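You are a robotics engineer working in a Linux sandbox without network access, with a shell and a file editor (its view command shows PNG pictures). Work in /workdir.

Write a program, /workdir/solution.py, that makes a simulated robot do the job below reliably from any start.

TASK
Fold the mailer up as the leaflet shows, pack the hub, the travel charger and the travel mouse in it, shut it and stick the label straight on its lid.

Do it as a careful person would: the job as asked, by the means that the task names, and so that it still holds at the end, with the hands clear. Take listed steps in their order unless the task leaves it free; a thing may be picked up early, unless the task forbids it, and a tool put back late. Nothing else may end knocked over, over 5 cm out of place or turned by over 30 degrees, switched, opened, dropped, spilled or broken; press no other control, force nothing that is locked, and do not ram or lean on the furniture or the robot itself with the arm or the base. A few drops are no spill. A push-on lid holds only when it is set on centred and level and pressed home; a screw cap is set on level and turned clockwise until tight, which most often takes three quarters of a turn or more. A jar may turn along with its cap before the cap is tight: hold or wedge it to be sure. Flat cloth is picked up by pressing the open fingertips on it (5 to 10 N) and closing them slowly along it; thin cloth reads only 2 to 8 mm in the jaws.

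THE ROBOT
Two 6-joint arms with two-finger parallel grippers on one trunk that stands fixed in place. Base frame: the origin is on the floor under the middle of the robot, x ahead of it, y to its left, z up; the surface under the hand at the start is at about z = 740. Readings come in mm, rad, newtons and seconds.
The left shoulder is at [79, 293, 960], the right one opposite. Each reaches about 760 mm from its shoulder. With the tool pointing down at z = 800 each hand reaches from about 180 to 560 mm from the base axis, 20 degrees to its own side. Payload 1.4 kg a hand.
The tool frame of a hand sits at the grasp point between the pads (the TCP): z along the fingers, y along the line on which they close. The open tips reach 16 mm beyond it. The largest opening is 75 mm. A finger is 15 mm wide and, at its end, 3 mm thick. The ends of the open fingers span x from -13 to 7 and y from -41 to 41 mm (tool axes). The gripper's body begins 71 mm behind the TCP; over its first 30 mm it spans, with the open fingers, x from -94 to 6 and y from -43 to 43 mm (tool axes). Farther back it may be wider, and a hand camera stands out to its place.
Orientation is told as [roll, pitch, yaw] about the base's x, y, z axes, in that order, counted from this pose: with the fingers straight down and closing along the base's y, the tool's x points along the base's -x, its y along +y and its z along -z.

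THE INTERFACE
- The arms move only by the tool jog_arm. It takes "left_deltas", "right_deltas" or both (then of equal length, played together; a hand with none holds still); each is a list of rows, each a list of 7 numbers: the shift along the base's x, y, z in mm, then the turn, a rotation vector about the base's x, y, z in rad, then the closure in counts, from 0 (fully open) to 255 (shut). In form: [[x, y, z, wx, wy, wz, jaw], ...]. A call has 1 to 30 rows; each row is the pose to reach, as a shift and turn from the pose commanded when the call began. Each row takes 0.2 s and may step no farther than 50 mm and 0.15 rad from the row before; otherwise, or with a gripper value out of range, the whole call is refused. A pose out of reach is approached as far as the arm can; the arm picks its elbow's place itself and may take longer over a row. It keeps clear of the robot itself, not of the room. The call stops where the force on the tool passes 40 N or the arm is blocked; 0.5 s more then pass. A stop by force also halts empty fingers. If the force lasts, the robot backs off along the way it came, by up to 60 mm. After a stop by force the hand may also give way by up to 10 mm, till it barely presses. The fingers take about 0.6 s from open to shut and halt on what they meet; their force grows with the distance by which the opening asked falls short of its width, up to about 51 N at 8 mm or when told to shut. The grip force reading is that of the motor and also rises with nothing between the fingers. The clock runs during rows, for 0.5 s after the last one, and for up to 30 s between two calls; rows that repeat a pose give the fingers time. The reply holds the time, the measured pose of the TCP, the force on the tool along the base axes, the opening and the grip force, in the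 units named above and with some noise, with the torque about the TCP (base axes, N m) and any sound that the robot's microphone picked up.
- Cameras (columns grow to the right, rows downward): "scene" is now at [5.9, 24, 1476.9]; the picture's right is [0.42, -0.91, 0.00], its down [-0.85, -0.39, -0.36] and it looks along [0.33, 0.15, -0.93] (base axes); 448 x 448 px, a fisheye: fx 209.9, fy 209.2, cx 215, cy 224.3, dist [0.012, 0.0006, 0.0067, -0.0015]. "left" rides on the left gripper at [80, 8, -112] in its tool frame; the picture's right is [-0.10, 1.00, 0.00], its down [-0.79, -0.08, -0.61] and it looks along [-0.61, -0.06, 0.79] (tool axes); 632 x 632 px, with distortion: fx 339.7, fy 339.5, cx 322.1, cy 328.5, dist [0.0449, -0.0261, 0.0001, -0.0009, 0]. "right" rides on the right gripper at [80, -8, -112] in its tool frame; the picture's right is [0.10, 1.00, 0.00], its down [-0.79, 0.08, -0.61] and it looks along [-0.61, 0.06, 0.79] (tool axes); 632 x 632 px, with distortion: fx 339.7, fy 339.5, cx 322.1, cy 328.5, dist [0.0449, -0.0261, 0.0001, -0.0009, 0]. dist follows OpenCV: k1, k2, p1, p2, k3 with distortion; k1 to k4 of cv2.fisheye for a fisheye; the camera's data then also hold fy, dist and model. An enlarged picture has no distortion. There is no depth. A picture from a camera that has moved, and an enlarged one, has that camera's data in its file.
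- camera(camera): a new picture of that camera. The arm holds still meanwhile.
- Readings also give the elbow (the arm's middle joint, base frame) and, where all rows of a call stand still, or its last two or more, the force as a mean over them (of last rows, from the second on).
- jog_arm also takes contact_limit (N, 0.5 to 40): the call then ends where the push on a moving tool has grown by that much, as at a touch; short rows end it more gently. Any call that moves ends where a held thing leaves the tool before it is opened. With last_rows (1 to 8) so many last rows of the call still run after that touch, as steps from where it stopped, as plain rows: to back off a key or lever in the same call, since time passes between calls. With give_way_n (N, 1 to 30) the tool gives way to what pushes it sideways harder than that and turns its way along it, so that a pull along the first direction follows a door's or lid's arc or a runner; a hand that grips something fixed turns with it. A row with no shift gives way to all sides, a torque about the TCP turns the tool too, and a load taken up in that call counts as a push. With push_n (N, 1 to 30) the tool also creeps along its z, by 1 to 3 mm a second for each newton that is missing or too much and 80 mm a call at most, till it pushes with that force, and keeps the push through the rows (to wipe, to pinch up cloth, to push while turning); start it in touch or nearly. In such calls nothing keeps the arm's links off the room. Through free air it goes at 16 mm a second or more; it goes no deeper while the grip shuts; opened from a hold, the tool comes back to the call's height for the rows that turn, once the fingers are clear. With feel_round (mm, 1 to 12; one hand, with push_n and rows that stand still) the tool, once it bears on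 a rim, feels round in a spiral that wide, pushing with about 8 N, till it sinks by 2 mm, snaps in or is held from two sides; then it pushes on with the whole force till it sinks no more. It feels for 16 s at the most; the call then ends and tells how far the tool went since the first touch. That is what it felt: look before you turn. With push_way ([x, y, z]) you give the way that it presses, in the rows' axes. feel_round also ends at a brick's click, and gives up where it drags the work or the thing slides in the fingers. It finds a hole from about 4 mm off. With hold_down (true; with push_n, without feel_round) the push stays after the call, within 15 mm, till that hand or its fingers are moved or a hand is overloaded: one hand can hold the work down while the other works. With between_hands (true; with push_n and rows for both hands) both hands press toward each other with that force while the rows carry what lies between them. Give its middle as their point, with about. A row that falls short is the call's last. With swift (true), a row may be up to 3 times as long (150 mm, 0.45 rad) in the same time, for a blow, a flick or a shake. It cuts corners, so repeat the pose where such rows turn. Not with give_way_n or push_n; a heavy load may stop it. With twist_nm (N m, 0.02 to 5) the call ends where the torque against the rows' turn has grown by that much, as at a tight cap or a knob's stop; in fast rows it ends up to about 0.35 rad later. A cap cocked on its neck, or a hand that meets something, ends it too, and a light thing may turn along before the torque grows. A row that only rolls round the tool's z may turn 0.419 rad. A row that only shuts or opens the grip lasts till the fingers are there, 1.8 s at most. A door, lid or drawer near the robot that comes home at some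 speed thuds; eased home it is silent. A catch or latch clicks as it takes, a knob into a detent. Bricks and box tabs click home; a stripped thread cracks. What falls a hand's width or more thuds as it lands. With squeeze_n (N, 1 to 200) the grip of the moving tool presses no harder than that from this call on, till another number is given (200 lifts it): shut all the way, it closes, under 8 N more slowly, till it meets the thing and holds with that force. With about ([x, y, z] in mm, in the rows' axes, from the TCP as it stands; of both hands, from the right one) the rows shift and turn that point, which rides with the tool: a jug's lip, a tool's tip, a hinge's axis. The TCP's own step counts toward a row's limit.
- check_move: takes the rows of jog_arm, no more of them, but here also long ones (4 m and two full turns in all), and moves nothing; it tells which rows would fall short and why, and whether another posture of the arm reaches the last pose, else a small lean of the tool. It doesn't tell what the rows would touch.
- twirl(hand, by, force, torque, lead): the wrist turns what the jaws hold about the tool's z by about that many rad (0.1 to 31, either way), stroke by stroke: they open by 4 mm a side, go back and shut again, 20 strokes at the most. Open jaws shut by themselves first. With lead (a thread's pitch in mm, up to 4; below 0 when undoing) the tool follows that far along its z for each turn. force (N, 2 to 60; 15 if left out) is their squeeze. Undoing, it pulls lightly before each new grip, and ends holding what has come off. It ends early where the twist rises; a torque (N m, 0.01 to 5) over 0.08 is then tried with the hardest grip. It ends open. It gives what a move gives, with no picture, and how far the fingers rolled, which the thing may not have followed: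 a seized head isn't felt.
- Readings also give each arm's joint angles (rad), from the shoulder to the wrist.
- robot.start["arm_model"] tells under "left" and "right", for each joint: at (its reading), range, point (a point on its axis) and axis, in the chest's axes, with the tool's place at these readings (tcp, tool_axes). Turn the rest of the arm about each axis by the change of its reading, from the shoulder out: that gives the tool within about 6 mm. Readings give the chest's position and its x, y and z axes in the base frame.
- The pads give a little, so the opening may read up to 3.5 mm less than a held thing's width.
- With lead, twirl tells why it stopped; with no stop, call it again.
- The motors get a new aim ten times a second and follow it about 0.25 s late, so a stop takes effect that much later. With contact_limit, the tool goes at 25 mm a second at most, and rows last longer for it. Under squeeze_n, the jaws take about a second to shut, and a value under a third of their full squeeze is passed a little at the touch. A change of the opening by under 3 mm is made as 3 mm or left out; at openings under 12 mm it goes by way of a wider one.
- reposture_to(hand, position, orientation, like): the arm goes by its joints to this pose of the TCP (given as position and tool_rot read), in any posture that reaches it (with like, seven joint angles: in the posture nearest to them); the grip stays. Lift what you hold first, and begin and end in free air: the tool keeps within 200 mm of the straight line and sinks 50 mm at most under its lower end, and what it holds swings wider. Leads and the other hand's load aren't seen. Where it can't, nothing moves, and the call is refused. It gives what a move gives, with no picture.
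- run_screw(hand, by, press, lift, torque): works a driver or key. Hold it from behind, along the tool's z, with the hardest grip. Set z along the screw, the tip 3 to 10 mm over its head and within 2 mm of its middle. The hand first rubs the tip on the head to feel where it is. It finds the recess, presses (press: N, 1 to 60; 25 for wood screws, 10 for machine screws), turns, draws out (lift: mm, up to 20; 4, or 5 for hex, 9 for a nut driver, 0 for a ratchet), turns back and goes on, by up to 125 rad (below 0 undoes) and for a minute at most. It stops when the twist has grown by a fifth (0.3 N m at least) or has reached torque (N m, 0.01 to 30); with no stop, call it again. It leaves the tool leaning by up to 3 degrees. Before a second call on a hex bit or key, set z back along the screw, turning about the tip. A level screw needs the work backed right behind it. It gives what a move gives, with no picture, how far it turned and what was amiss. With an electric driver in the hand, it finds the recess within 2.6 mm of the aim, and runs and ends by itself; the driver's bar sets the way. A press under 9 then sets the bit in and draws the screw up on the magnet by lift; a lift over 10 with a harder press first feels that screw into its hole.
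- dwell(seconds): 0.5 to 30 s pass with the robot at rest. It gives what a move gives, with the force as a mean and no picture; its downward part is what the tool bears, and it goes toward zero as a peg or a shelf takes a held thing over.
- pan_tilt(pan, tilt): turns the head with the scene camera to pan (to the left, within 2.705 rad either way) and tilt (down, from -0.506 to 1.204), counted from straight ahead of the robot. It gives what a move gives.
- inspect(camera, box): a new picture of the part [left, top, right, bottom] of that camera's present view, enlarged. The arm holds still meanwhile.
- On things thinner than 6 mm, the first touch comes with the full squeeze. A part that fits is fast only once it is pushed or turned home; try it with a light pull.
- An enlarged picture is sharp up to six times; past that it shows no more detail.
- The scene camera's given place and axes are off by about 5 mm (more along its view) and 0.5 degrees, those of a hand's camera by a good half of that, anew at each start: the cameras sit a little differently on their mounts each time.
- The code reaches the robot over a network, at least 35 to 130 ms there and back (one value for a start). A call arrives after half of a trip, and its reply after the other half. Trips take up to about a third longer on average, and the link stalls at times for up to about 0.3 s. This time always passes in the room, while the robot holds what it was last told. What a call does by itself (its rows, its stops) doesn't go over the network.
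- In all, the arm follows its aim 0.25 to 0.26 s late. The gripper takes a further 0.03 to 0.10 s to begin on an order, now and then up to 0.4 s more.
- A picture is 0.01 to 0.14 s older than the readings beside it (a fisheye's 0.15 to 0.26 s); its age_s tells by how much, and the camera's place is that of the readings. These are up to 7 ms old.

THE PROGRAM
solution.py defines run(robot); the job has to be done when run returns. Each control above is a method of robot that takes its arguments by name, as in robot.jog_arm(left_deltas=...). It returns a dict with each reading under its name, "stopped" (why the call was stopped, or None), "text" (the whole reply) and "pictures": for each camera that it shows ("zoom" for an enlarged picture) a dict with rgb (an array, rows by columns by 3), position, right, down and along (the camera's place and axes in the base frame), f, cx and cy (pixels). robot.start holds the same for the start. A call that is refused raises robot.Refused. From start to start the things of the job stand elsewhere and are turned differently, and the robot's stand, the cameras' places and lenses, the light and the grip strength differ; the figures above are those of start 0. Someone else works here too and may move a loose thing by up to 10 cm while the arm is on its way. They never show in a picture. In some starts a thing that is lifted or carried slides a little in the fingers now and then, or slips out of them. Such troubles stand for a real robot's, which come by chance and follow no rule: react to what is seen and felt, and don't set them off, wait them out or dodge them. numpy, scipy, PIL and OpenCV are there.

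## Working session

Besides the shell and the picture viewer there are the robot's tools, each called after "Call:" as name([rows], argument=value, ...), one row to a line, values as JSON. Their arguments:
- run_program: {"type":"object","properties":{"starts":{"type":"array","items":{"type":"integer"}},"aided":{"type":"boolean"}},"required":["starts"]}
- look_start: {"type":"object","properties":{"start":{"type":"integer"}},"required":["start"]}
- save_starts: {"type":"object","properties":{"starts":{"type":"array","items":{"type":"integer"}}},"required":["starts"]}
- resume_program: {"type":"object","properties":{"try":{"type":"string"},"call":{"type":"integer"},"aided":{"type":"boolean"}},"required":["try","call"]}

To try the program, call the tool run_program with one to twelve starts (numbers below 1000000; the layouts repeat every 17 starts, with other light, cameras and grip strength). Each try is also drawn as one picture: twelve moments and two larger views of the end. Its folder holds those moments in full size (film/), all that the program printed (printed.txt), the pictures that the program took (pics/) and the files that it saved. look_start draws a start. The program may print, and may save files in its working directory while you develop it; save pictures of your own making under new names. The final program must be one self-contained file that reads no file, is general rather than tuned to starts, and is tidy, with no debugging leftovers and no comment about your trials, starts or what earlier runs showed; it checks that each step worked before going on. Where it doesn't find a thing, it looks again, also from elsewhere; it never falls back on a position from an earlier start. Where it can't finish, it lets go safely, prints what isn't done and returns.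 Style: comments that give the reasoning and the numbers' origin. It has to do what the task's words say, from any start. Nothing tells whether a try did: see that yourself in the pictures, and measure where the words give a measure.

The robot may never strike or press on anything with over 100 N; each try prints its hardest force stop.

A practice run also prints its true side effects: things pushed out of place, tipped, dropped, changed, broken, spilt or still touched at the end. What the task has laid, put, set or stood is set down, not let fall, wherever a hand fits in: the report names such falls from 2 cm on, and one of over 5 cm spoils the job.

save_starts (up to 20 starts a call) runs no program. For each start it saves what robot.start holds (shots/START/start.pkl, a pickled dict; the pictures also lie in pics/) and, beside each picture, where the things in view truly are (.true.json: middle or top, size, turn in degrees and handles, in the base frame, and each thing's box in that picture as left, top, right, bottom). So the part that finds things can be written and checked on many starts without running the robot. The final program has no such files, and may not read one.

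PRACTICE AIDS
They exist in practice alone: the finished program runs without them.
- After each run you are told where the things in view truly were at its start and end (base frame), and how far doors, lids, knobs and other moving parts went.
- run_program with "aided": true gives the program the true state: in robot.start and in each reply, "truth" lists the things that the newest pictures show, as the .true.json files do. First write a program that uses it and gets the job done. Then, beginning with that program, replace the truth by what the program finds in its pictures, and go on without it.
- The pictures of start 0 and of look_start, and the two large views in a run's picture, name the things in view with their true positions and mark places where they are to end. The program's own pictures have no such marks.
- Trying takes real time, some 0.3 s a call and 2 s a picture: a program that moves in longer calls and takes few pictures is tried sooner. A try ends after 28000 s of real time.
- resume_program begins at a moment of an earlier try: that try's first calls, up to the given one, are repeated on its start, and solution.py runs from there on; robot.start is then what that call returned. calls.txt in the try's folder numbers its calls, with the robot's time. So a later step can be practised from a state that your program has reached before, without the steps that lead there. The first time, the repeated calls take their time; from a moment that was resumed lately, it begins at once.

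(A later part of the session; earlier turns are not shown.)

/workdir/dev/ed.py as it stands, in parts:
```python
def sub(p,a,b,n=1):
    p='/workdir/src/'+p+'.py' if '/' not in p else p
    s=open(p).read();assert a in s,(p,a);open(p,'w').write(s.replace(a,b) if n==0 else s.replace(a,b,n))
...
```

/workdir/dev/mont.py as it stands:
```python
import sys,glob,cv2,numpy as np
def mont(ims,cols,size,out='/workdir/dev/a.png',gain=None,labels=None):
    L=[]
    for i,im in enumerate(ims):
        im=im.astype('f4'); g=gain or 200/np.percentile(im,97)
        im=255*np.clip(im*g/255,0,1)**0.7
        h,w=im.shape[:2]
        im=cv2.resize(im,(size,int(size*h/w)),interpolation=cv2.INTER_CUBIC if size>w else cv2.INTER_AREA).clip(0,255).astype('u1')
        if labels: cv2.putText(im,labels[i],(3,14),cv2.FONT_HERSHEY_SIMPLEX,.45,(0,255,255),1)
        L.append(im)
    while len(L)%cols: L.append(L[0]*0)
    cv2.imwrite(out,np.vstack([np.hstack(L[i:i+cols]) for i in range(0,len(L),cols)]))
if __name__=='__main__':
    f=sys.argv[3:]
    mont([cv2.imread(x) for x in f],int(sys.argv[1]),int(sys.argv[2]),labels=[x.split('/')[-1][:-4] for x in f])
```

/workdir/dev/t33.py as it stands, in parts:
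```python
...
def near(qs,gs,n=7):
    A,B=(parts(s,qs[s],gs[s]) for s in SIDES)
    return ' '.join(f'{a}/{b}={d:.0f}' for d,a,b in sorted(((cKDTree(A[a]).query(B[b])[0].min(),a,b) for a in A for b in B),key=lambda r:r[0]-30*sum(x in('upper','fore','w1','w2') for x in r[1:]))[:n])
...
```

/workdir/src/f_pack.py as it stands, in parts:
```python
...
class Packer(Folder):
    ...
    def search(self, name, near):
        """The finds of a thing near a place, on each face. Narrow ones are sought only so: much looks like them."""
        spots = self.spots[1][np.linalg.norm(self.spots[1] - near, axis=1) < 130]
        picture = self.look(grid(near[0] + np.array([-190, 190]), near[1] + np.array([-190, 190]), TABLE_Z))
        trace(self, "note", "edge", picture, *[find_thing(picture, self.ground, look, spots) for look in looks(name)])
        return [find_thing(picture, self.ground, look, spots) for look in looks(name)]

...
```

```bash
cd /workdir && cat dev/drop.sh dev/stub_drop.py dev/droplog.sh dev/ed.py dev/aid.py
```

```text
#!/bin/sh
# dev/drop.sh "(hub,charger,mouse)" upto
sed "s/YS/$1/; s/UPTO/${2:-9}/" /workdir/dev/stub_drop.py > /workdir/solution.py
import sys;sys.path.insert(0,'/workdir/dev')
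from aid import *
DROP=dict(zip(GOODS,YS))
class J(Job):
    def stow(s,name):
        s.cur=name;return super().stow(name)
    def move(s,arm,poses,speed=100.0,*a,**k):
        if arm.laden and speed==120 and len(poses)==4 and DROP.get(s.cur):
            Y=DROP.pop(s.cur);plan=arm.along(poses,40)
            ys=[arm.side*(invert(s.box)@arm.tip_at(p[0]))[1,3] for p in plan];i=next(i for i,y in enumerate(ys) if y<Y)
            g=arm.gap+22;s.play({arm:plan[i%3:i+1:3]+[(p[0],p[1],min(75,g)) for p in plan[i+3:i+7:3]]})
            snap(s,'dropped');log('DROPPED',s.cur,ys[i]);where(s,s.cur)
            raise Lost(arm.tip[:3,3])
        return super().move(arm,poses,speed,*a,**k)
    def move_tray(s,side,goal,*a):
        p=s.place;super().move_tray(side,goal,*a)
        if p is not s.place: snap(s,'shifted');where(s,getattr(s,'cur','hub'))
    def pack(s,name,rest):
        super().pack(name,rest);snap(s,'packed',130);where(s,name)
def where(s,name):
    T={t['name']:t for t in s.robot.truth or []}
    if name in T and 'mailer' in T:
        m,l=T['mailer'],T[name];log('   WHERE',name,about(UP,-m['yaw']-90)@(np.array(l['centre'])-m['centre']),'yaw',wrap(l['yaw']-m['yaw'],180),'tilt',l['tilt'])
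@safe
def run(robot): go(robot,upto=UPTO,cls=J)
#!/bin/bash
cd /workdir; rm -f ck/${1}_*
grep -E "DROPPED|WHERE|note edge|seek|sight|trouble|EXC|#|COAX|gripped:.*g[0-9]{2}" runs/${1}_*/log.txt | sed -E 's/box [0-9].*\|//; s/\. The .*//' | cut -c1-170
python dev/mont.py 5 300 $(ls runs/${1}_*/snaps/*.png | grep -E "dropped|shifted|packed|exc.png|trouble.png")
def sub(p,a,b,n=1):
    p='/workdir/src/'+p+'.py' if '/' not in p else p
    s=open(p).read();assert a in s,(p,a);open(p,'w').write(s.replace(a,b) if n==0 else s.replace(a,b,n))
def redef(p,name,new):
    """replace a whole def (method or function)"""
    import re
    p='/workdir/src/'+p+'.py';s=open(p).read();m=re.search(r'^( *)def '+name+r'\(.*\n(?:(?:\1 +.*)?\n)*',s,re.M);assert m,name
    body=m[0].rstrip('\n');open(p,'w').write(s[:m.start()]+new.strip('\n')+(m[0][len(body):] if new.strip() else '')+s[m.end():])
from harness import *
import harness
```

```bash
cd /workdir && cat src/g_shut.py src/h_label.py
```

```text
# ---------------------------------------------------------------- the lid

TUCK_REST = 64.0                    # the tuck flap is left this springy: pressing on the front wall, it holds the lid
PRESSING = mirrored(LEFT, 70, 35, 105)      # axes of the left hand when it presses on the shut lid


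def on_lid(panel, point, lid=0.0, fold=0.0):
    """Where a point of the lid, or of a flap folded on it, is when the tray stands."""
    return folded(panel, point, {panel: fold, "back": 90, "lid": lid})


def square_to(tilt, force):
    """A force on the outer face of a panel that leans forward from upright by a tilt."""
    return -force * np.array([cos(tilt), 0, sin(tilt)])


class Shutter(Packer):
    """Steps 6 and 7 of the leaflet."""

    def crease_tuck(self, arm):
        """Turn the tuck flap forward in the jaws. The wrist gives only 82 degrees, so the lid is tilted back too."""
        side, lid = arm.side, self.folds.get("lid", 6) - 2

        def grip(tilt, lid, short=0.0):
            return self.spot(on_lid("tuck", [243 + short, side * 58, CARD / 2], lid, tilt - lid),
                             about([0, 1, 0], -tilt) @ mirrored(side, 90, 14, 90))
        self.move(arm, [grip(lid, lid, 55), grip(lid, lid)], 170, opening=60)
        self.move(arm, [grip(lid, lid)] * 4, 80, opening=[30, 0, 0, 0])
        trace(self, "gripped", arm)
        self.expect(self.has_card(arm), "the tuck flap isn't in the jaws")
        self.move(arm, [grip(*angles) for angles in [(30, 0), (55, -8), (72, -20), (82, -35)]], 130)
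        self.rest(5)
        trace(self, "tuck", arm)
        self.move(arm, [grip(66, -18), *[grip(60, -5)] * 3, grip(60, -5, 45)], 170, opening=[0, 0, 30, 30, 30])
        self.folds = {**self.folds, "tuck": TUCK_REST, "lid": -8}
        trace(self, "free")

    def fold_wing(self, arm):
        """Turn a wing in the jaws, which spares the limp lid any push; then bend it far over with the outer finger."""
        side, lid = arm.side, self.folds.get("lid", 6) - 2

        def grip(angle, reach=26.0, opening=0.0, short=0.0):
            # The lid gives way backward by a degree for each 14 that the wing turns.
            turned, tilt = -10 if opening else 90 - angle, lid - angle / 14
            return self.spot(on_lid(("wing", side), [178, side * (WING_Y + reach), CARD / 2], tilt, angle),
                             about([0, 1, 0], -tilt) @ mirrored(side, turned, 49, turned),
                             (0, side * opening / 2, short))
        if self.folds.get(("wing", side), 0) < 35:
            self.move(arm, [grip(0, short=60), grip(0)], 170, opening=60)
            self.settle(arm)
            self.move(arm, [grip(0)] * 4, 80, opening=[30, 0, 0, 0])
            trace(self, "gripped", arm)
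            self.expect(self.has_card(arm), "the wing isn't in the jaws")
            self.move(arm, [grip(angle) for angle in (25, 50, 75, 100)], 170)
            self.folds = {**self.folds, ("wing", side): 55}
            # The finger gets clear of the wing first; else it sticks where it gripped, with too short a lever.
            self.move(arm, [grip(85, 26, 26), grip(50, 30, 26)], 70, opening=26)
        else:
            self.move(arm, [grip(50, 37, 26, 60)], 170, opening=26)
        angles = np.array([50, 75, 100, 115, 130, 148])
        pushes = np.c_[-cos(angles), -side * sin(angles), 0 * angles] * np.c_[np.interp(angles, [50, 100], [0, 2.8])]
        self.move(arm, [grip(angle, 37, 26) for angle in angles], 60, self.in_room(pushes), 26)
        self.rest(8)
        trace(self, "wing", arm)
        self.move(arm, [grip(110, 37, 26), grip(70, 37, 26), grip(70, 37, 26, 45)], 150)
        self.folds = {**self.folds, ("wing", side): 85}
        trace(self, "free")

    def fold_flaps(self, goal):
        """Fold what isn't yet bent far enough: a wing under 85 degrees would come down on the side wall's rim."""
        for side in SIDES * 2:
            arm, holder = self.arms[side], self.arms[-side]
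            wing, tuck = self.folds.get(("wing", side), 0) < 85, side == RIGHT and self.folds.get("tuck", 0) < 18
            if wing or tuck:
                self.grip_front(holder, goal)
                if wing:
                    self.fold_wing(arm)
                if tuck:
                    self.crease_tuck(arm)
                self.let_go(arm, 30, (0, side * 35, 5))
                self.let_go(holder)
                self.survey("lid", "tuck", ("wing", side))

    def clear_front(self):
        """Within 6 mm of the front wall the charger would stop the tuck flap; if so, a fingertip drags it back."""
        arm, top = self.arms[RIGHT], CARD + GOODS_HEIGHT
        for _ in range(3):
            points = carry(self.box, grid(np.arange(-52, 26), np.arange(-62, -23), top))
            picture = self.look(points)
            light = np.percentile(picture.sample(picture.logs()[..., 2], points), 88, axis=1)
            trace(self, "note", "charger", picture, np.sum(light > np.median(light) - 0.25))
            # The wall hides the 14 mm behind it from the head, so of the white top's 64 mm at least 56 are to show.
            if np.sum(light > np.median(light) - 0.25) >= 56:
                return
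            self.stand_by(arm)
            way = [(-25, -160, 60), (-20, -38, 55), (-14, -38, 12), (-14, -38, 2), (4, -38, 2), (0, -38, 12)]
            steps = [((x, y, top + z), hand(0, 28)) for x, y, z in way]
            self.stroke(arm, steps[:3], 120)
            self.settle(arm)
            self.stroke(arm, steps[3:], 30, [(0, 0, -4), (2, 0, -4), (0, 0, 0)])
            trace(self, "pushed", arm)
            self.stroke(arm, steps[1::-1], 120)
            self.stand_by(arm)
            self.survey("lid")

    def tuck_in(self):
        """Lower the lid with one finger on it and one on the tuck flap, while the other hand backs the box."""
        arm, backer = self.arms[RIGHT], self.arms[LEFT]
        axes, behind, ajar = hand(90, 16, 90), mirrored(LEFT, 0, 58, 98), self.folds["lid"] - 2
        way_in = [((85, 190, 90), behind), ((85, 20, 35), behind), ((66, -5, 25), behind)]

        def astride(lid, tuck, above=0.0):
            # With the tips 31 mm down each side of the square corner, the jaws are open by 43.
            return on_lid("tuck", [254.5, 0, 0], lid, tuck) + above * UP, max(lid - 40, 3) + above / 3, 43

        def lower(*angles):
            # The flap takes 1 N for each 9 degrees past its rest. A free lid holds the hand back by 3 mm at most.
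            pushes = [square_to(lid + tuck, (tuck - TUCK_REST) / 9) + square_to(lid, 1.8) for lid, tuck in angles]
            self.lead(arm, FORWARD, axes, [astride(*pair) for pair in angles], 60, pushes)
            trace(self, "led", arm, backer)
            return self.lag(arm) @ FORWARD < 9
        self.stroke(backer, way_in, 170)
        steps = [((-20, -140, 220), 12, 43), astride(ajar, TUCK_REST, 28), astride(ajar, TUCK_REST, 12)]
        self.lead(arm, FORWARD, axes, steps, 170)
        self.settle(arm, backer)
        trace(self, "above")
        # By 48 degrees the wings have passed the rims.
        passed = lower((ajar + 3, 80), *((lid, 88) for lid in (5, 20, 35) if lid > ajar + 8), (48, 92))
        if passed:
            self.move(backer, [backer.aim], push=self.in_room(2.5 * FORWARD))
            # The flap's edge passes inside the front wall only while the flap is bent beyond 104 degrees.
            lower((54, 102), (57, 113), (63, 113), (72, 108))
            # The hand rolls about its front fingertip, so that the other one presses the lid home.
            for x, z, lean, back, down in [(-54, 64, 20, 1.5, 6), (-60, 64, 8, 0, 7), (-64, 63, -5, 0, 12)]:
                self.lead(arm, FORWARD, axes, [((x, 0, z), lean, 43)], 50, (back, 0, -down))
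                trace(self, "rolled", arm, backer)
            self.rest(9)
            trace(self, "home", *self.arms.values())
            self.folds = {**self.folds, "tuck": 90, "lid": 90}
        else:
            steps = [astride(25, 85), astride(ajar + 10, TUCK_REST, 12), astride(ajar + 5, TUCK_REST, 28)]
            self.lead(arm, FORWARD, axes, steps, 100)
            self.folds = {**self.folds, ("wing", LEFT): 80, ("wing", RIGHT): 80}
        self.move(backer, [backer.tip, *(self.spot(*step) for step in way_in[1::-1])], 150)
        self.unhold(arm)
        self.let_go(arm, 43)
        self.stand_by(backer)
        trace(self, "free")
        self.expect(passed, "a wing catches on a side wall")

    def dab(self, point, force, height):
        """Press once on a point of the lid, coming down from a height over it."""
        steps = [(point + z * UP, PRESSING) for z in (height, 0, 0, height)]
        self.stroke(self.arms[LEFT], steps, 100, np.outer([0, 0, -force, 0], UP))

    def shut(self, goal):
        if self.folds["lid"] < 45:
            self.fold_flaps(goal)
            self.clear_front()
        if self.folds["lid"] < 75:
            self.tuck_in()
        else:                           # the flap is in but has stuck on its way; it slips on when pressed in turns
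            self.stand_by(self.arms[LEFT])
            for y in (45, -45, 0) * 2:
                self.dab(on_lid("lid", [212, y, 0], self.folds["lid"] + 3), 12, 30)
            self.let_go(self.arms[LEFT], 0, (0, 50, 30))
            self.folds = {**self.folds, "lid": 90}
        self.survey()
        # From the head a half open lid has the same outline as a shut one, so a hand looks from the side.
        arm = self.arms[LEFT]
        self.park(self.arms[RIGHT])
        self.travel({arm: (self.spot((0, 200, 130), mirrored(LEFT, 90, 25, 90)), FULL_OPENING)})
        picture, brown = self.view_box(arm)
        self.folds = fit_mailer(picture, brown, self.place, self.folds, ["lid"])[1]
        trace(self, "shut", picture, self.folds["lid"])
        self.expect(self.folds["lid"] > 86, "the lid doesn't stay shut")

    def view_box(self, arm):
        """A picture from a hand that has come to rest, and where it shows card."""
        self.rest()
        picture = self.look_from(arm)
        return picture, brownness(picture, table_colour(picture, placed(self.place, rectangle(-90, 90, -200, 150))))


# ---------------------------------------------------------------- the label
# Its frame lies under its middle, with x from its free lip toward the feeder's back.

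LABEL_X = 45.5                      # half of its length along x
LIP = -15.0                         # from here forward it stands out from the feeder, and here it bends
FLAP = LABEL_X - LIP                # the part beyond that line
CORNER = 41.0                       # from its middle to the fingers, which then lie just within its side
FEEDER_Z = 75.0                     # its height on the feeder
LABEL_Y = -21.0                     # the leaflet draws it this far right of the lid's middle
# A way to hold the lip: the corner (the fingers' slanting edges point away from the label), the turn of
# the hand within the plane of its pads, the lean of that plane from upright, and how far the
# fingertips are from the line on which the label bends.
Grip = namedtuple("Grip", "corner skew lean short")
LEANS = (55, 50, 45, 40)            # a flatter hand bends the lip less, but takes more room before the robot
SKEWS = range(-30, 46, 15)
LABEL_GRIPS = sorted((Grip(corner, skew, lean, 15.0) for corner in SIDES for skew in SKEWS for lean in LEANS),
                     key=lambda grip: 10 * (grip.corner != LEFT) + abs(grip.skew) - 4 * grip.lean)
LABEL_STATIONS = np.mgrid[355:416:20, -50:71:40, 0:46:15].reshape(3, -1).T.astype(float)


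def pinch(grip, x, y, z, roll=0.0, opening=0.0):
    """The pose, in the label's frame, of a hand whose lower fingertip is at a place; y counts toward its corner."""
    axes = about([1, 0, 0], grip.corner * roll) @ about([0, -1, 0], grip.lean) @ hand(90 * grip.corner, grip.skew, 90)
    return pose(np.array([x, grip.corner * y, z]) + opening / 2 * np.array([cos(grip.lean), 0, sin(grip.lean)]), axes)


def outline_in(picture, brown, plane, places, rim, out):
    """Of places (x, y, turn) in a plane, the one at which a rim best has paper within it and card outside.

    Returns it with a score that is 1 where that is so all along the rim."""
    def card(step):
        points = placed(places, rim + step * out)
        return np.nan_to_num(picture.sample(brown, carry(plane, np.dstack([points, 0 * points[..., 0]])))).mean(1)
    scores = (card(1) + card(3) - card(-1) - card(-3)) / 4
    return places[scores.argmax()], scores.max()


class Labeller(Shutter):
    """Step 8 of the leaflet."""

    def peel(self, grip):
        """Lift the lip's corner with the lower finger, pinch it, and peel the label off from that corner."""
        arm = self.arms[RIGHT]

        def at(x, y, z, roll=0.0, opening=0.0):
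            return on_table(*self.things["label"]) @ pinch(grip, x, y, FEEDER_Z + z, roll, opening)
        self.travel({arm: (at(-70, CORNER, 50, 0, 26), FULL_OPENING)})
        self.move(arm, [at(-65, CORNER, 25, 0, 26)] * 2)
        self.expect(self.sight(arm, "label"), "the label isn't where it was")
        self.move(arm, [at(-65, CORNER, 25, 0, 26), at(-62, CORNER, -9, 0, 26)], 100, opening=26)
        self.settle(arm)
        self.move(arm, [at(-38, CORNER, -9, 0, 26), at(-33, CORNER, 2, 0, 20), at(-28, CORNER, 8, 0, 6)], 40,
                  opening=[26, 20, 6])
        x, z = LIP - grip.short * sin(grip.lean), grip.short * cos(grip.lean)
        # Jaws that shut hard at once jerk the paper taut; jaws that stay loose let the peeling turn it.
        self.move(arm, [at(x, CORNER, z)] * 2, opening=0, squeeze_n=7)
        self.move(arm, [arm.aim] * 5, squeeze_n=30)
        trace(self, "pinched", arm)
        # The corner rises on an arc toward the opposite one, so that the glue lets go bit by bit.
        self.move(arm, [at(x + ahead, y, z + up, roll) for up, ahead, y, roll in [
            (8, 2, 41, 5), (18, 5, 38, 10), (30, 8, 32, 14), (42, 10, 24, 17), (56, 12, 15, 17), (75, 12, 5, 12),
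            (100, 10, 0, 0)]], 40)
        trace(self, "peeled", arm)

    def over_lid(self, grip, slope, height=0.0):
        """The pose of the hand for which a label that slopes so has its far edge a height over its place on the lid."""
        x, z = -FLAP * cos(slope) - grip.short * sin(grip.lean), FLAP * sin(slope) + grip.short * cos(grip.lean)
        return self.box @ pose([LABEL_X, LABEL_Y, LID_Z + height]) @ pinch(grip, x, CORNER, z)

    def slip(self, grip, slope):
        """How far the label that hangs 20 mm over the lid has slid out of the jaws, and turned in them; None if unseen.

        The other hand's camera faces it squarely, so that its sagging doesn't show as either."""
        picture, brown = self.view_box(self.arms[LEFT])
        plane = self.box @ pose([LABEL_X, LABEL_Y, LID_Z + 20], about([0, 1, 0], slope))
        places, edge = np.mgrid[-24:24:0.5, :1, -20:20:0.5].reshape(3, -1).T, np.outer(np.arange(-36, 37, 3), [0, 1])
        (out, _, turned), score = outline_in(picture, brown, plane, places, edge, np.array([1, 0]))
        trace(self, "slip", picture, out, turned, score)
        return (out - grip.corner * CORNER * sin(turned), turned) if score > 0.5 else None

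    def lay(self, grip):
        """Lay the label down. It sticks where it first touches, so it is set straight while it still hangs free."""
        arm, slope = self.arms[RIGHT], 102 - grip.lean      # it sags by 12 degrees from the plane of the pads
        self.travel({arm: (self.over_lid(grip, slope, 70), 0)})
        self.stroke(self.arms[LEFT], [((75, 30, 135), mirrored(LEFT, 130, 25, 115))], 150)
        for _ in range(4):
            self.move(arm, [self.over_lid(grip, slope, 20)], 60)
            self.settle(arm)
            slip = self.slip(grip, slope)
            # Paper reads 0.2 to 0.4 mm in the jaws.
            self.expect(slip or arm.gap > 0.1, "the label hasn't come off its feeder")
            out, turned = slip or (0, 0)
            grip = grip._replace(short=grip.short + out, skew=grip.skew - turned)
            if abs(out) < 3 and abs(turned) < 2:
                break
        if grip.corner == LEFT:         # held by that corner, it turns by 2 degrees as it comes down
            grip = grip._replace(skew=grip.skew - 2)
        # On an arc round the far edge's place each corner comes down at that place, however much it sags.
        self.move(arm, [self.over_lid(grip, slope + 20, 15)], 60)
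        self.move(arm, [self.over_lid(grip, lower) for lower in np.linspace(slope + 20, 7, 7)], 30)
        trace(self, "laid", arm)

    def label_on_lid(self):
        """The label's place in the mailer's frame, or None if it isn't seen on the lid."""
        picture = self.look(carry(self.box, grid([-90, 90], [-130, 130], LID_Z)))
        brown, lid = brownness(picture, self.ground), self.box @ pose(LID_Z * UP)
        out = np.repeat([(1, 0), (-1, 0), (0, 1), (0, -1)], 9, 0)
        rim = (out + out[:, ::-1] * np.tile(np.linspace(-0.8, 0.8, 9), 4)[:, None]) * np.divide(LOOKS["label"][:2], 2)
        place, around = np.array([0, LABEL_Y, 0]), np.mgrid[-10:11, -10:11, -10:11].reshape(3, -1).T
        for step in (2.5, 0.3):
            place, score = outline_in(picture, brown, lid, place + step * around, rim, out)
        trace(self, "label", picture, place, score)
        return place if score > 0.45 else None

    def pin(self):
        """Hold the label down with the other hand while the fingers are drawn out from under its corner."""
        arm, pinner = self.arms[RIGHT], self.arms[LEFT]
        self.stroke(pinner, [((25, LABEL_Y, LID_Z + above), PRESSING) for above in (32, 10)], 150)
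        self.settle(pinner)
        self.stroke(pinner, [((25, LABEL_Y, LID_Z), PRESSING)], 30, -3 * UP)
        self.move(arm, [arm.aim] * 3 + [arm.aim @ pose([0, 0, -30])], 40, opening=9, squeeze_n=200)
        trace(self, "out", arm, pinner)
        self.move(arm, [pose(self.in_room([25, -140, 20])) @ arm.aim, self.beside(arm)], 150)
        self.unhold(pinner)

    def press_on(self):
        """Dab the label on all over, from its middle out; a wiping finger would drag it."""
        for x, ys in ((0, (0, -20, -41, 20, 41)), (30, range(41, -42, -20)), (-28, range(-41, 42, 20))):
            for y in ys:
                # The lip is still bent up from the jaws, so the finger comes down on it from higher.
                self.dab((x, LABEL_Y + y, LID_Z), 6, 22 if x < 0 else 10)
        self.let_go(self.arms[LEFT], 0, (0, 50, 30))
        trace(self, "stuck")

    def label_grip(self):
        """The plainest grip in which the label can be peeled and laid, and where the box has to stand for it."""
        for grip in LABEL_GRIPS:
            with suppress(Stuck):
                if self.rehearse(lambda job: job.peel(grip), self.place)[0] < 60:
                    cost, place, _ = self.station(lambda job: (job.lay(grip), job.pin(), job.press_on()), BOX_SHAPE,
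                                                  self.place, np.r_[[self.place], LABEL_STATIONS])
                    if cost < 300:
                        return grip, place
        raise Stuck("the label is out of reach")

    def turn_box(self):
        """Drag the shut box by its lid till the label can be laid on it. Returns the grip for that."""
        for _ in range(5):
            grip, place = self.label_grip()
            trace(self, "note", grip, place)
            if np.all(abs(shift(self.place, place)) < [10, 12, 4]):
                return grip
            self.drag(place, SHUT_BOX)
            self.survey()
        raise Stuck("the box doesn't slide to where the label can be laid on it")

    def stick_label(self):
        """Fetch the label, unless it is on the lid already, and press it on."""
        self.park(*self.arms.values())
        self.survey()
        grip = None
        if self.label_on_lid() is None:
            self.seek("label")
            grip = self.turn_box()
        self.stand_by(self.arms[LEFT])
        if grip:
            self.peel(grip)
            self.lay(grip)
            self.pin()
        self.press_on()
        self.park(*self.arms.values())
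        self.survey()
        place = self.label_on_lid()
        self.expect(place is not None and abs(place[2]) < 5, "the label isn't straight on the lid")
```

```bash
cd /workdir && python - <<'E'
import sys;sys.path.insert(0,'dev')
from ed import *
sub('f_pack','axis=1) < 130]','axis=1) < 160]')
sub('f_pack','near[0] + np.array([-190, 190]), near[1] + np.array([-190, 190])','near[0] + np.array([-220, 220]), near[1] + np.array([-220, 220])')
E
python dev/build.py old/solution_ctx22b.py && cp -r src old/src_ctx22b && sh dev/drop.sh "(85,75,80)" 11 && cat solution.py | head -5; df -h /workdir | tail -1
```

```text
old/solution_ctx22b.py 2558 lines; 0 long; unused: ['run']
import sys;sys.path.insert(0,'/workdir/dev')
from aid import *
DROP=dict(zip(GOODS,(85,75,80)))
class J(Job):
    def stow(s,name):
/dev/vda        252G   12G   70G  15% /
```

Call:
resume_program(try="140_start205", call=393, aided=true)

```text
start 205: the program ran to its end; ended at 1000 s after 212 calls; force stops 0; side effects: kit charger was dropped, not set down; kit mouse was dropped, not set down; hub was let fall 4 cm into its place; travel charger was let fall 7 cm into its place; travel mouse was let fall 5 cm into its place; picture: runs/148_start205/film.png
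truly, at the start (base frame, mm): mailer middle [419.0, 37.0, 741.0], turned -91.0 degrees; hub middle [558.0, 264.0, 748.0], turned -106.0 degrees; mailer inside top [423.0, 37.0, 743.0], turned -91.0 degrees; travel charger middle [346.0, -249.0, 751.0], turned -26.0 degrees; travel mouse middle [473.0, 427.0, 752.0], turned -119.0 degrees; label middle [657.0, -173.0, 815.0], turned -52.0 degrees; mailer left front ear middle [337.0, 163.0, 741.0], turned to -0.0 degrees (shut 90.0, open 0.0); mailer left wall top middle [421.0, 201.0, 741.0], turned to 0.0 degrees (shut 90.0, open 0.0); mailer left inner wall middle [422.0, 232.0, 741.0], turned to 0.0 degrees (shut 90.0, open 0.0); mailer left outer wall middle [421.0, 169.0, 741.0], turned to -0.0 degrees (shut 90.0, open 0.0); mailer right front ear middle [333.0, -86.0, 741.0], turned to -0.0 degrees (shut 90.0, open 0.0); mailer right outer wall middle [417.0, -95.0, 741.0], turned to -0.0 degrees (shut 90.0, open 0.0); mailer right wall top middle [416.0, -127.0, 741.0], turned to 0.0 degrees (shut 90.0, open 0.0); mailer right inner wall middle [416.0, -158.0, 741.0], turned to 0.0 degrees (shut 90.0, open 0.0); mailer front wall middle [334.0, 38.0, 741.0], turned to 0.0 degrees (shut 90.0, open 0.0); mailer left back ear middle [504.0, 161.0, 741.0], turned to 0.0 degrees (shut 90.0, open 0.0)
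truly, at the end (base frame, mm): travel charger middle [352.0, -58.0, 754.0], turned -90.0 degrees; label middle [657.0, -173.0, 815.0], turned -52.0 degrees; mailer left wall top middle [358.0, 104.0, 799.0], turned to 81.3 degrees (shut 90.0, open 0.0); mailer left lid wing middle [356.0, 96.0, 786.0], turned to 88.7 degrees (shut 90.0, open 0.0); mailer left outer wall middle [358.0, 107.0, 770.0], turned to 89.6 degrees (shut 90.0, open 0.0); mailer left inner wall middle [358.0, 100.0, 772.0], turned to 97.9 degrees (shut 90.0, open 0.0); mailer lid middle [362.0, 4.0, 806.0], turned to 81.9 degrees (shut 90.0, open 0.0); mailer tuck flap middle [307.0, 3.0, 788.0], turned to 96.4 degrees (shut 90.0, open 0.0); mailer back wall middle [417.0, 5.0, 770.0], turned to 90.2 degrees (shut 90.0, open 0.0); mailer front wall middle [304.0, 3.0, 770.0], turned to 90.0 degrees (shut 90.0, open 0.0); orange clip caddy middle [340.0, 450.0, 759.0], turned -84.0 degrees; mailer right lid wing middle [360.0, -88.0, 786.0], turned to 91.7 degrees (shut 90.0, open 0.0); mailer right wall top middle [363.0, -96.0, 799.0], turned to 80.7 degrees (shut 90.0, open 0.0); mailer right inner wall middle [363.0, -93.0, 772.0], turned to 98.5 degrees (shut 90.0, open 0.0); mailer right outer wall middle [363.0, -100.0, 770.0], turned to 89.6 degrees (shut 90.0, open 0.0)
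truly, parts that move: mailer left front ear turns from 90 (shut) to 0 (open) degrees: -0 at the start, -0 to 89.5 on the way, 89.5 at the end; mailer left wall top turns from 90 (shut) to 0 (open) degrees: 0 at the start, 0 to 81.3 on the way, 81.3 at the end; mailer left inner wall turns from 90 (shut) to 0 (open) degrees: 0 at the start, 0 to 98 on the way, 97.9 at the end; mailer left outer wall turns from 90 (shut) to 0 (open) degrees: -0 at the start, -0 to 89.6 on the way, 89.6 at the end; mailer right front ear turns from 90 (shut) to 0 (open) degrees: -0 at the start, -0 to 89.5 on the way, 89.5 at the end; mailer right outer wall turns from 90 (shut) to 0 (open) degrees: -0 at the start, -0 to 89.6 on the way, 89.6 at the end; mailer right wall top turns from 90 (shut) to 0 (open) degrees: 0 at the start, 0 to 80.7 on the way, 80.7 at the end; mailer right inner wall turns from 90 (shut) to 0 (open) degrees: 0 at the start, 0 to 98.5 on the way, 98.5 at the end
Trying again, as the lid doesn't stay shut.
```

```bash
cd /workdir && bash dev/droplog.sh 148
```

```text
[400] sight hub 0.57 [1.  3.6 0. ] err[0.7 2.8 0.4]
[404] gripped:  l off [ 0.7 -3.  -0.6] F [-1  0  0] g33.5
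DROPPED hub 77.98406846734365
   WHERE hub [-27.  62.  42.] yaw 0.0 tilt 39
   WHERE hub [-27.  62.  42.] yaw 0.0 tilt 39
[425] sight travel charger 0.74 [ 0.4 -2.1 -0.2] err[ 0.9 -1.3 -0. ]
[429] gripped:  r off [0.2 1.4 0.9] F [0 0 1] g43.6
DROPPED travel charger 71.42633033426118
   WHERE travel charger [-19. -62.  13.] yaw 1.0 tilt 0
   WHERE travel charger [-19. -62.  13.] yaw 1.0 tilt 0
[451] sight travel mouse 0.44 [2.8 2.1 0.6] err[2.2 0.  0.4]
[455] gripped:  l off [ 2.  -2.  -0.4] F [0 0 1] g54.4
   # 457 stopped in row 5 (left hand): the held thing left the tool; the commanded pose is now the measured one
[469] note edge (0.45,[437.7 353.4 -28.1])
[478] seek travel mouse (0.45,[437.9 352.6 -29.5]) err[-1.2 -3.1  0.9]
[481] sight travel mouse 0.44 [ 2.1  3.7 -0.3] err[0.9 0.6 0.6]
[485] gripped:  l off [ 0.6 -0.6  0.5] F [-1  0  1] g54.4
DROPPED travel mouse 72.84742579411684
   WHERE travel mouse [ 9.  60.2 25. ] yaw 0.0 tilt 15
   WHERE travel mouse [ 8.8 12.2 25. ] yaw 0.0 tilt 15
[582] trouble the lid doesn't stay shut:  r off [ 0.2 -0.7 -2.3] F [ 0  0 -1] g74.9
EXC Stuck("the lid doesn't stay shut") [('sol', 25), ('har', 149), ('e_m', 141), ('i_j', 95), ('g_s', 176), ('e_m', 220)]
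```

View /workdir/dev/a.png

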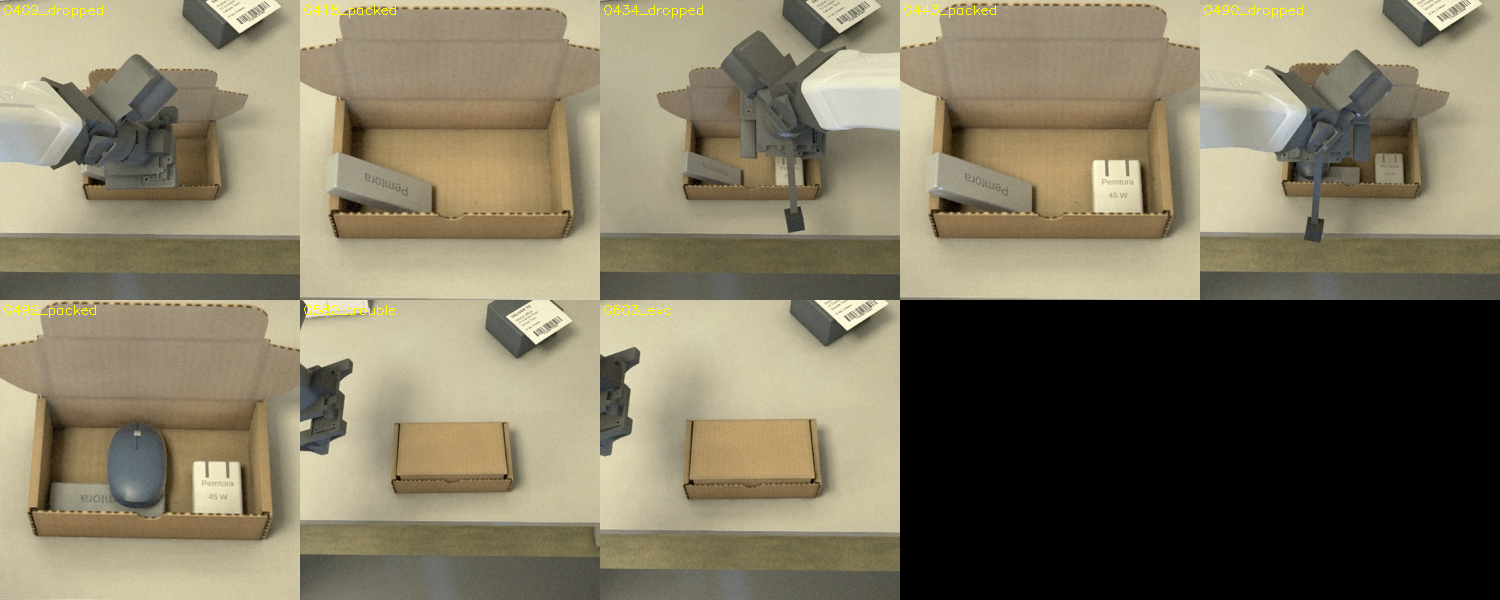

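```bash
cd /workdir && python dev/build.py && cmp solution.py old/solution_ctx22b.py && echo same
```

```text
/workdir/solution.py 2558 lines; 0 long; unused: ['run']
same
```

Call:
run_program(starts=[235,236,237,238,239,240,241,242,243,244,245,246])

```text
start 235: the program ran to its end; ended at 1077 s after 661 calls; force stops 0; side effects: none; picture: runs/149_start235/film.png
truly, at the start (base frame, mm): mailer middle [370.0, -189.0, 741.0], turned -98.0 degrees; hub middle [529.0, 223.0, 748.0], turned -122.0 degrees; mailer inside top [373.0, -190.0, 743.0], turned -98.0 degrees; travel charger middle [465.0, -383.0, 751.0], turned 99.0 degrees; travel mouse middle [532.0, 74.0, 752.0], turned -38.0 degrees; label middle [628.0, -420.0, 815.0], turned -96.0 degrees; mailer right outer wall middle [351.0, -320.0, 741.0], turned to -0.0 degrees (shut 90.0, open 0.0); mailer right back ear middle [435.0, -324.0, 741.0], turned to 0.0 degrees (shut 90.0, open 0.0); mailer right wall top middle [347.0, -351.0, 741.0], turned to 0.0 degrees (shut 90.0, open 0.0); mailer right inner wall middle [343.0, -382.0, 741.0], turned to 0.0 degrees (shut 90.0, open 0.0); mailer right front ear middle [269.0, -301.0, 741.0], turned to -0.0 degrees (shut 90.0, open 0.0); mailer back wall middle [454.0, -201.0, 741.0], turned to -0.0 degrees (shut 90.0, open 0.0); orange clip caddy middle [290.0, 250.0, 759.0], turned -84.0 degrees; mailer front wall middle [286.0, -177.0, 741.0], turned to 0.0 degrees (shut 90.0, open 0.0); mailer right lid wing middle [522.0, -324.0, 741.0], turned to 0.0 degrees (shut 90.0, open 0.0); mailer lid middle [536.0, -212.0, 741.0], turned to -0.0 degrees (shut 90.0, open 0.0)
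truly, at the end (base frame, mm): mailer middle [344.0, -22.0, 741.0], turned -90.0 degrees; travel charger middle [332.0, -66.0, 754.0], turned 90.0 degrees; label middle [342.0, -46.0, 801.0], turned -90.0 degrees; orange clip caddy middle [290.0, 250.0, 759.0], turned -84.0 degrees; mailer right wall top middle [345.0, -122.0, 799.0], turned to 80.1 degrees (shut 90.0, open 0.0); mailer right front ear middle [312.0, -122.0, 769.0], turned to 89.5 degrees (shut 90.0, open 0.0); mailer right outer wall middle [345.0, -125.0, 770.0], turned to 89.6 degrees (shut 90.0, open 0.0); mailer right lid wing middle [343.0, -114.0, 778.0], turned to 90.1 degrees (shut 90.0, open 0.0); mailer right inner wall middle [344.0, -118.0, 772.0], turned to 99.1 degrees (shut 90.0, open 0.0); grooved post middle [545.0, 700.0, 876.0], turned -90.0 degrees; mailer left wall top middle [343.0, 79.0, 799.0], turned to 82.6 degrees (shut 90.0, open 0.0); mailer left front ear middle [311.0, 78.0, 769.0], turned to 89.5 degrees (shut 90.0, open 0.0); mailer left outer wall middle [343.0, 82.0, 770.0], turned to 89.6 degrees (shut 90.0, open 0.0); mailer left inner wall middle [343.0, 75.0, 771.0], turned to 96.6 degrees (shut 90.0, open 0.0); mailer left lid wing middle [342.0, 70.0, 778.0], turned to 90.8 degrees (shut 90.0, open 0.0)
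truly, parts that move: mailer right outer wall turns from 90 (shut) to 0 (open) degrees: -0 at the start, -0 to 90.5 on the way, 89.6 at the end; mailer right back ear turns from 90 (shut) to 0 (open) degrees: 0 at the start, -1 to 147.3 on the way, 89.5 at the end; mailer right wall top turns from 90 (shut) to 0 (open) degrees: 0 at the start, -0.1 to 99 on the way, 80.1 at the end; mailer right inner wall turns from 90 (shut) to 0 (open) degrees: 0 at the start, 0 to 110.1 on the way, 99.1 at the end; mailer right front ear turns from 90 (shut) to 0 (open) degrees: -0 at the start, -33.5 to 150.8 on the way, 89.5 at the end; mailer back wall turns from 90 (shut) to 0 (open) degrees: -0 at the start, -1.3 to 91.4 on the way, 91.3 at the end; mailer front wall turns from 90 (shut) to 0 (open) degrees: 0 at the start, -0.2 to 149.8 on the way, 89.1 at the end; mailer right lid wing turns from 90 (shut) to 0 (open) degrees: 0 at the start, -3.3 to 154.7 on the way, 90.1 at the end
The mailer is folded, packed, shut and labelled.

start 236: the program ran to its end; ended at 1051 s after 674 calls; force stops 0; side effects: none; picture: runs/149_start236/film.png
truly, at the start (base frame, mm): mailer middle [440.0, -98.0, 741.0], turned 162.0 degrees; hub middle [528.0, 287.0, 748.0], turned 153.0 degrees; mailer inside top [439.0, -102.0, 743.0], turned 162.0 degrees; travel charger middle [486.0, -411.0, 751.0], turned 11.0 degrees; travel mouse middle [326.0, 215.0, 752.0], turned -22.0 degrees; label middle [600.0, -354.0, 815.0], turned -86.0 degrees; mailer right front ear middle [347.0, 20.0, 741.0], turned to -0.0 degrees (shut 90.0, open 0.0); mailer right inner wall middle [255.0, -38.0, 741.0], turned to 0.0 degrees (shut 90.0, open 0.0); mailer right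 wall top middle [284.0, -48.0, 741.0], turned to 0.0 degrees (shut 90.0, open 0.0); mailer right outer wall middle [315.0, -58.0, 741.0], turned to -0.0 degrees (shut 90.0, open 0.0); mailer right back ear middle [296.0, -140.0, 741.0], turned to 0.0 degrees (shut 90.0, open 0.0); mailer right lid wing middle [281.0, -225.0, 741.0], turned to 0.0 degrees (shut 90.0, open 0.0); mailer back wall middle [414.0, -180.0, 741.0], turned to -0.0 degrees (shut 90.0, open 0.0); mailer lid middle [388.0, -259.0, 741.0], turned to -0.0 degrees (shut 90.0, open 0.0); mailer front wall middle [466.0, -18.0, 741.0], turned to 0.0 degrees (shut 90.0, open 0.0); mailer tuck flap middle [364.0, -335.0, 741.0], turned to -0.0 degrees (shut 90.0, open 0.0)
truly, at the end (base frame, mm): mailer middle [364.0, -6.0, 741.0], turned -80.0 degrees; travel charger middle [360.0, -52.0, 754.0], turned 100.0 degrees; label middle [367.0, -27.0, 801.0], turned -79.0 degrees; orange clip caddy middle [290.0, 350.0, 759.0], turned -84.0 degrees; mailer right wall top middle [382.0, -105.0, 799.0], turned to 80.4 degrees (shut 90.0, open 0.0); mailer right front ear middle [350.0, -111.0, 769.0], turned to 89.5 degrees (shut 90.0, open 0.0); mailer left wall top middle [346.0, 92.0, 799.0], turned to 81.2 degrees (shut 90.0, open 0.0); mailer right outer wall middle [382.0, -108.0, 770.0], turned to 89.6 degrees (shut 90.0, open 0.0); mailer left outer wall middle [345.0, 95.0, 770.0], turned to 89.6 degrees (shut 90.0, open 0.0); mailer right lid wing middle [379.0, -97.0, 778.0], turned to 90.4 degrees (shut 90.0, open 0.0); mailer left front ear middle [314.0, 86.0, 769.0], turned to 89.5 degrees (shut 90.0, open 0.0); mailer right inner wall middle [381.0, -101.0, 772.0], turned to 98.8 degrees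 (shut 90.0, open 0.0); mailer left inner wall middle [347.0, 88.0, 772.0], turned to 98.0 degrees (shut 90.0, open 0.0); mailer left lid wing middle [347.0, 83.0, 778.0], turned to 92.1 degrees (shut 90.0, open 0.0); mailer left back ear middle [377.0, 98.0, 768.0], turned to 89.5 degrees (shut 90.0, open 0.0)
truly, parts that move: mailer right front ear turns from 90 (shut) to 0 (open) degrees: -0 at the start, -39 to 147.6 on the way, 89.5 at the end; mailer right inner wall turns from 90 (shut) to 0 (open) degrees: 0 at the start, 0 to 108.6 on the way, 98.8 at the end; mailer right wall top turns from 90 (shut) to 0 (open) degrees: 0 at the start, -0.1 to 98.8 on the way, 80.4 at the end; mailer right outer wall turns from 90 (shut) to 0 (open) degrees: -0 at the start, -0 to 90.5 on the way, 89.6 at the end; mailer right back ear turns from 90 (shut) to 0 (open) degrees: 0 at the start, -1 to 149.2 on the way, 89.5 at the end; mailer right lid wing turns from 90 (shut) to 0 (open) degrees: 0 at the start, -4.2 to 155.7 on the way, 90.4 at the end; mailer back wall turns from 90 (shut) to 0 (open) degrees: -0 at the start, -0.7 to 91.4 on the way, 91.3 at the end; mailer lid turns from 90 (shut) to 0 (open) degrees: -0 at the start, -24.8 to 88.3 on the way, 87.9 at the end
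The mailer is folded, packed, shut and labelled.

start 237: the program ran to its end; ended at 974 s after 596 calls; force stops 0; side effects: none; picture: runs/149_start237/film.png
truly, at the start (base frame, mm): mailer middle [478.0, -76.0, 741.0], turned -122.0 degrees; hub middle [546.0, 299.0, 748.0], turned -76.0 degrees; mailer inside top [482.0, -78.0, 743.0], turned -122.0 degrees; travel charger middle [448.0, -389.0, 751.0], turned 128.0 degrees; travel mouse middle [392.0, 235.0, 752.0], turned 4.0 degrees; label middle [644.0, -365.0, 815.0], turned -122.0 degrees; mailer right front ear middle [341.0, -138.0, 741.0], turned to -0.0 degrees (shut 90.0, open 0.0); mailer right wall top middle [392.0, -215.0, 741.0], turned to 0.0 degrees (shut 90.0, open 0.0); mailer right outer wall middle [408.0, -188.0, 741.0], turned to -0.0 degrees (shut 90.0, open 0.0); mailer right inner wall middle [375.0, -242.0, 741.0], turned to 0.0 degrees (shut 90.0, open 0.0); mailer right back ear middle [483.0, -226.0, 741.0], turned to 0.0 degrees (shut 90.0, open 0.0); mailer front wall middle [406.0, -31.0, 741.0], turned to 0.0 degrees (shut 90.0, open 0.0); mailer left front ear middle [473.0, 74.0, 741.0], turned to -0.0 degrees (shut 90.0, open 0.0); mailer back wall middle [551.0, -121.0, 741.0], turned to -0.0 degrees (shut 90.0, open 0.0); mailer right lid wing middle [562.0, -261.0, 741.0], turned to 0.0 degrees (shut 90.0, open 0.0); mailer left outer wall middle [548.0, 36.0, 741.0], turned to -0.0 degrees (shut 90.0, open 0.0)
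truly, at the end (base frame, mm): mailer middle [363.0, -13.0, 741.0], turned -84.0 degrees; travel charger middle [356.0, -57.0, 754.0], turned 96.0 degrees; label middle [363.0, -37.0, 801.0], turned -85.0 degrees; orange clip caddy middle [390.0, 350.0, 759.0], turned -84.0 degrees; mailer right wall top middle [374.0, -112.0, 799.0], turned to 80.3 degrees (shut 90.0, open 0.0); mailer right front ear middle [342.0, -116.0, 769.0], turned to 89.5 degrees (shut 90.0, open 0.0); mailer right outer wall middle [374.0, -116.0, 770.0], turned to 89.6 degrees (shut 90.0, open 0.0); mailer right lid wing middle [372.0, -104.0, 778.0], turned to 90.0 degrees (shut 90.0, open 0.0); mailer right inner wall middle [373.0, -109.0, 772.0], turned to 98.9 degrees (shut 90.0, open 0.0); mailer left wall top middle [352.0, 87.0, 799.0], turned to 82.0 degrees (shut 90.0, open 0.0); mailer left front ear middle [320.0, 83.0, 769.0], turned to 89.5 degrees (shut 90.0, open 0.0); mailer left outer wall middle [351.0, 90.0, 770.0], turned to 89.6 degrees (shut 90.0, open 0.0); mailer left inner wall middle [352.0, 83.0, 771.0], turned to 97.2 degrees (shut 90.0, open 0.0); mailer left lid wing middle [352.0, 78.0, 778.0], turned to 92.3 degrees (shut 90.0, open 0.0); mailer left back ear middle [382.0, 90.0, 768.0], turned to 89.5 degrees (shut 90.0, open 0.0)
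truly, parts that move: mailer right front ear turns from 90 (shut) to 0 (open) degrees: -0 at the start, -30.3 to 148.8 on the way, 89.5 at the end; mailer right wall top turns from 90 (shut) to 0 (open) degrees: 0 at the start, -0.2 to 98.8 on the way, 80.3 at the end; mailer right outer wall turns from 90 (shut) to 0 (open) degrees: -0 at the start, -0.1 to 90.5 on the way, 89.6 at the end; mailer right inner wall turns from 90 (shut) to 0 (open) degrees: 0 at the start, 0 to 111.8 on the way, 98.9 at the end; mailer right back ear turns from 90 (shut) to 0 (open) degrees: 0 at the start, -1 to 148 on the way, 89.5 at the end; mailer front wall turns from 90 (shut) to 0 (open) degrees: 0 at the start, -1.1 to 149 on the way, 89.1 at the end; mailer left front ear turns from 90 (shut) to 0 (open) degrees: -0 at the start, -13.7 to 155 on the way, 89.5 at the end; mailer back wall turns from 90 (shut) to 0 (open) degrees: -0 at the start, -2.5 to 91.4 on the way, 91.3 at the end
The mailer is folded, packed, shut and labelled.

start 238: the program ran to its end; ended at 983 s after 579 calls; force stops 0; side effects: none; picture: runs/149_start238/film.png
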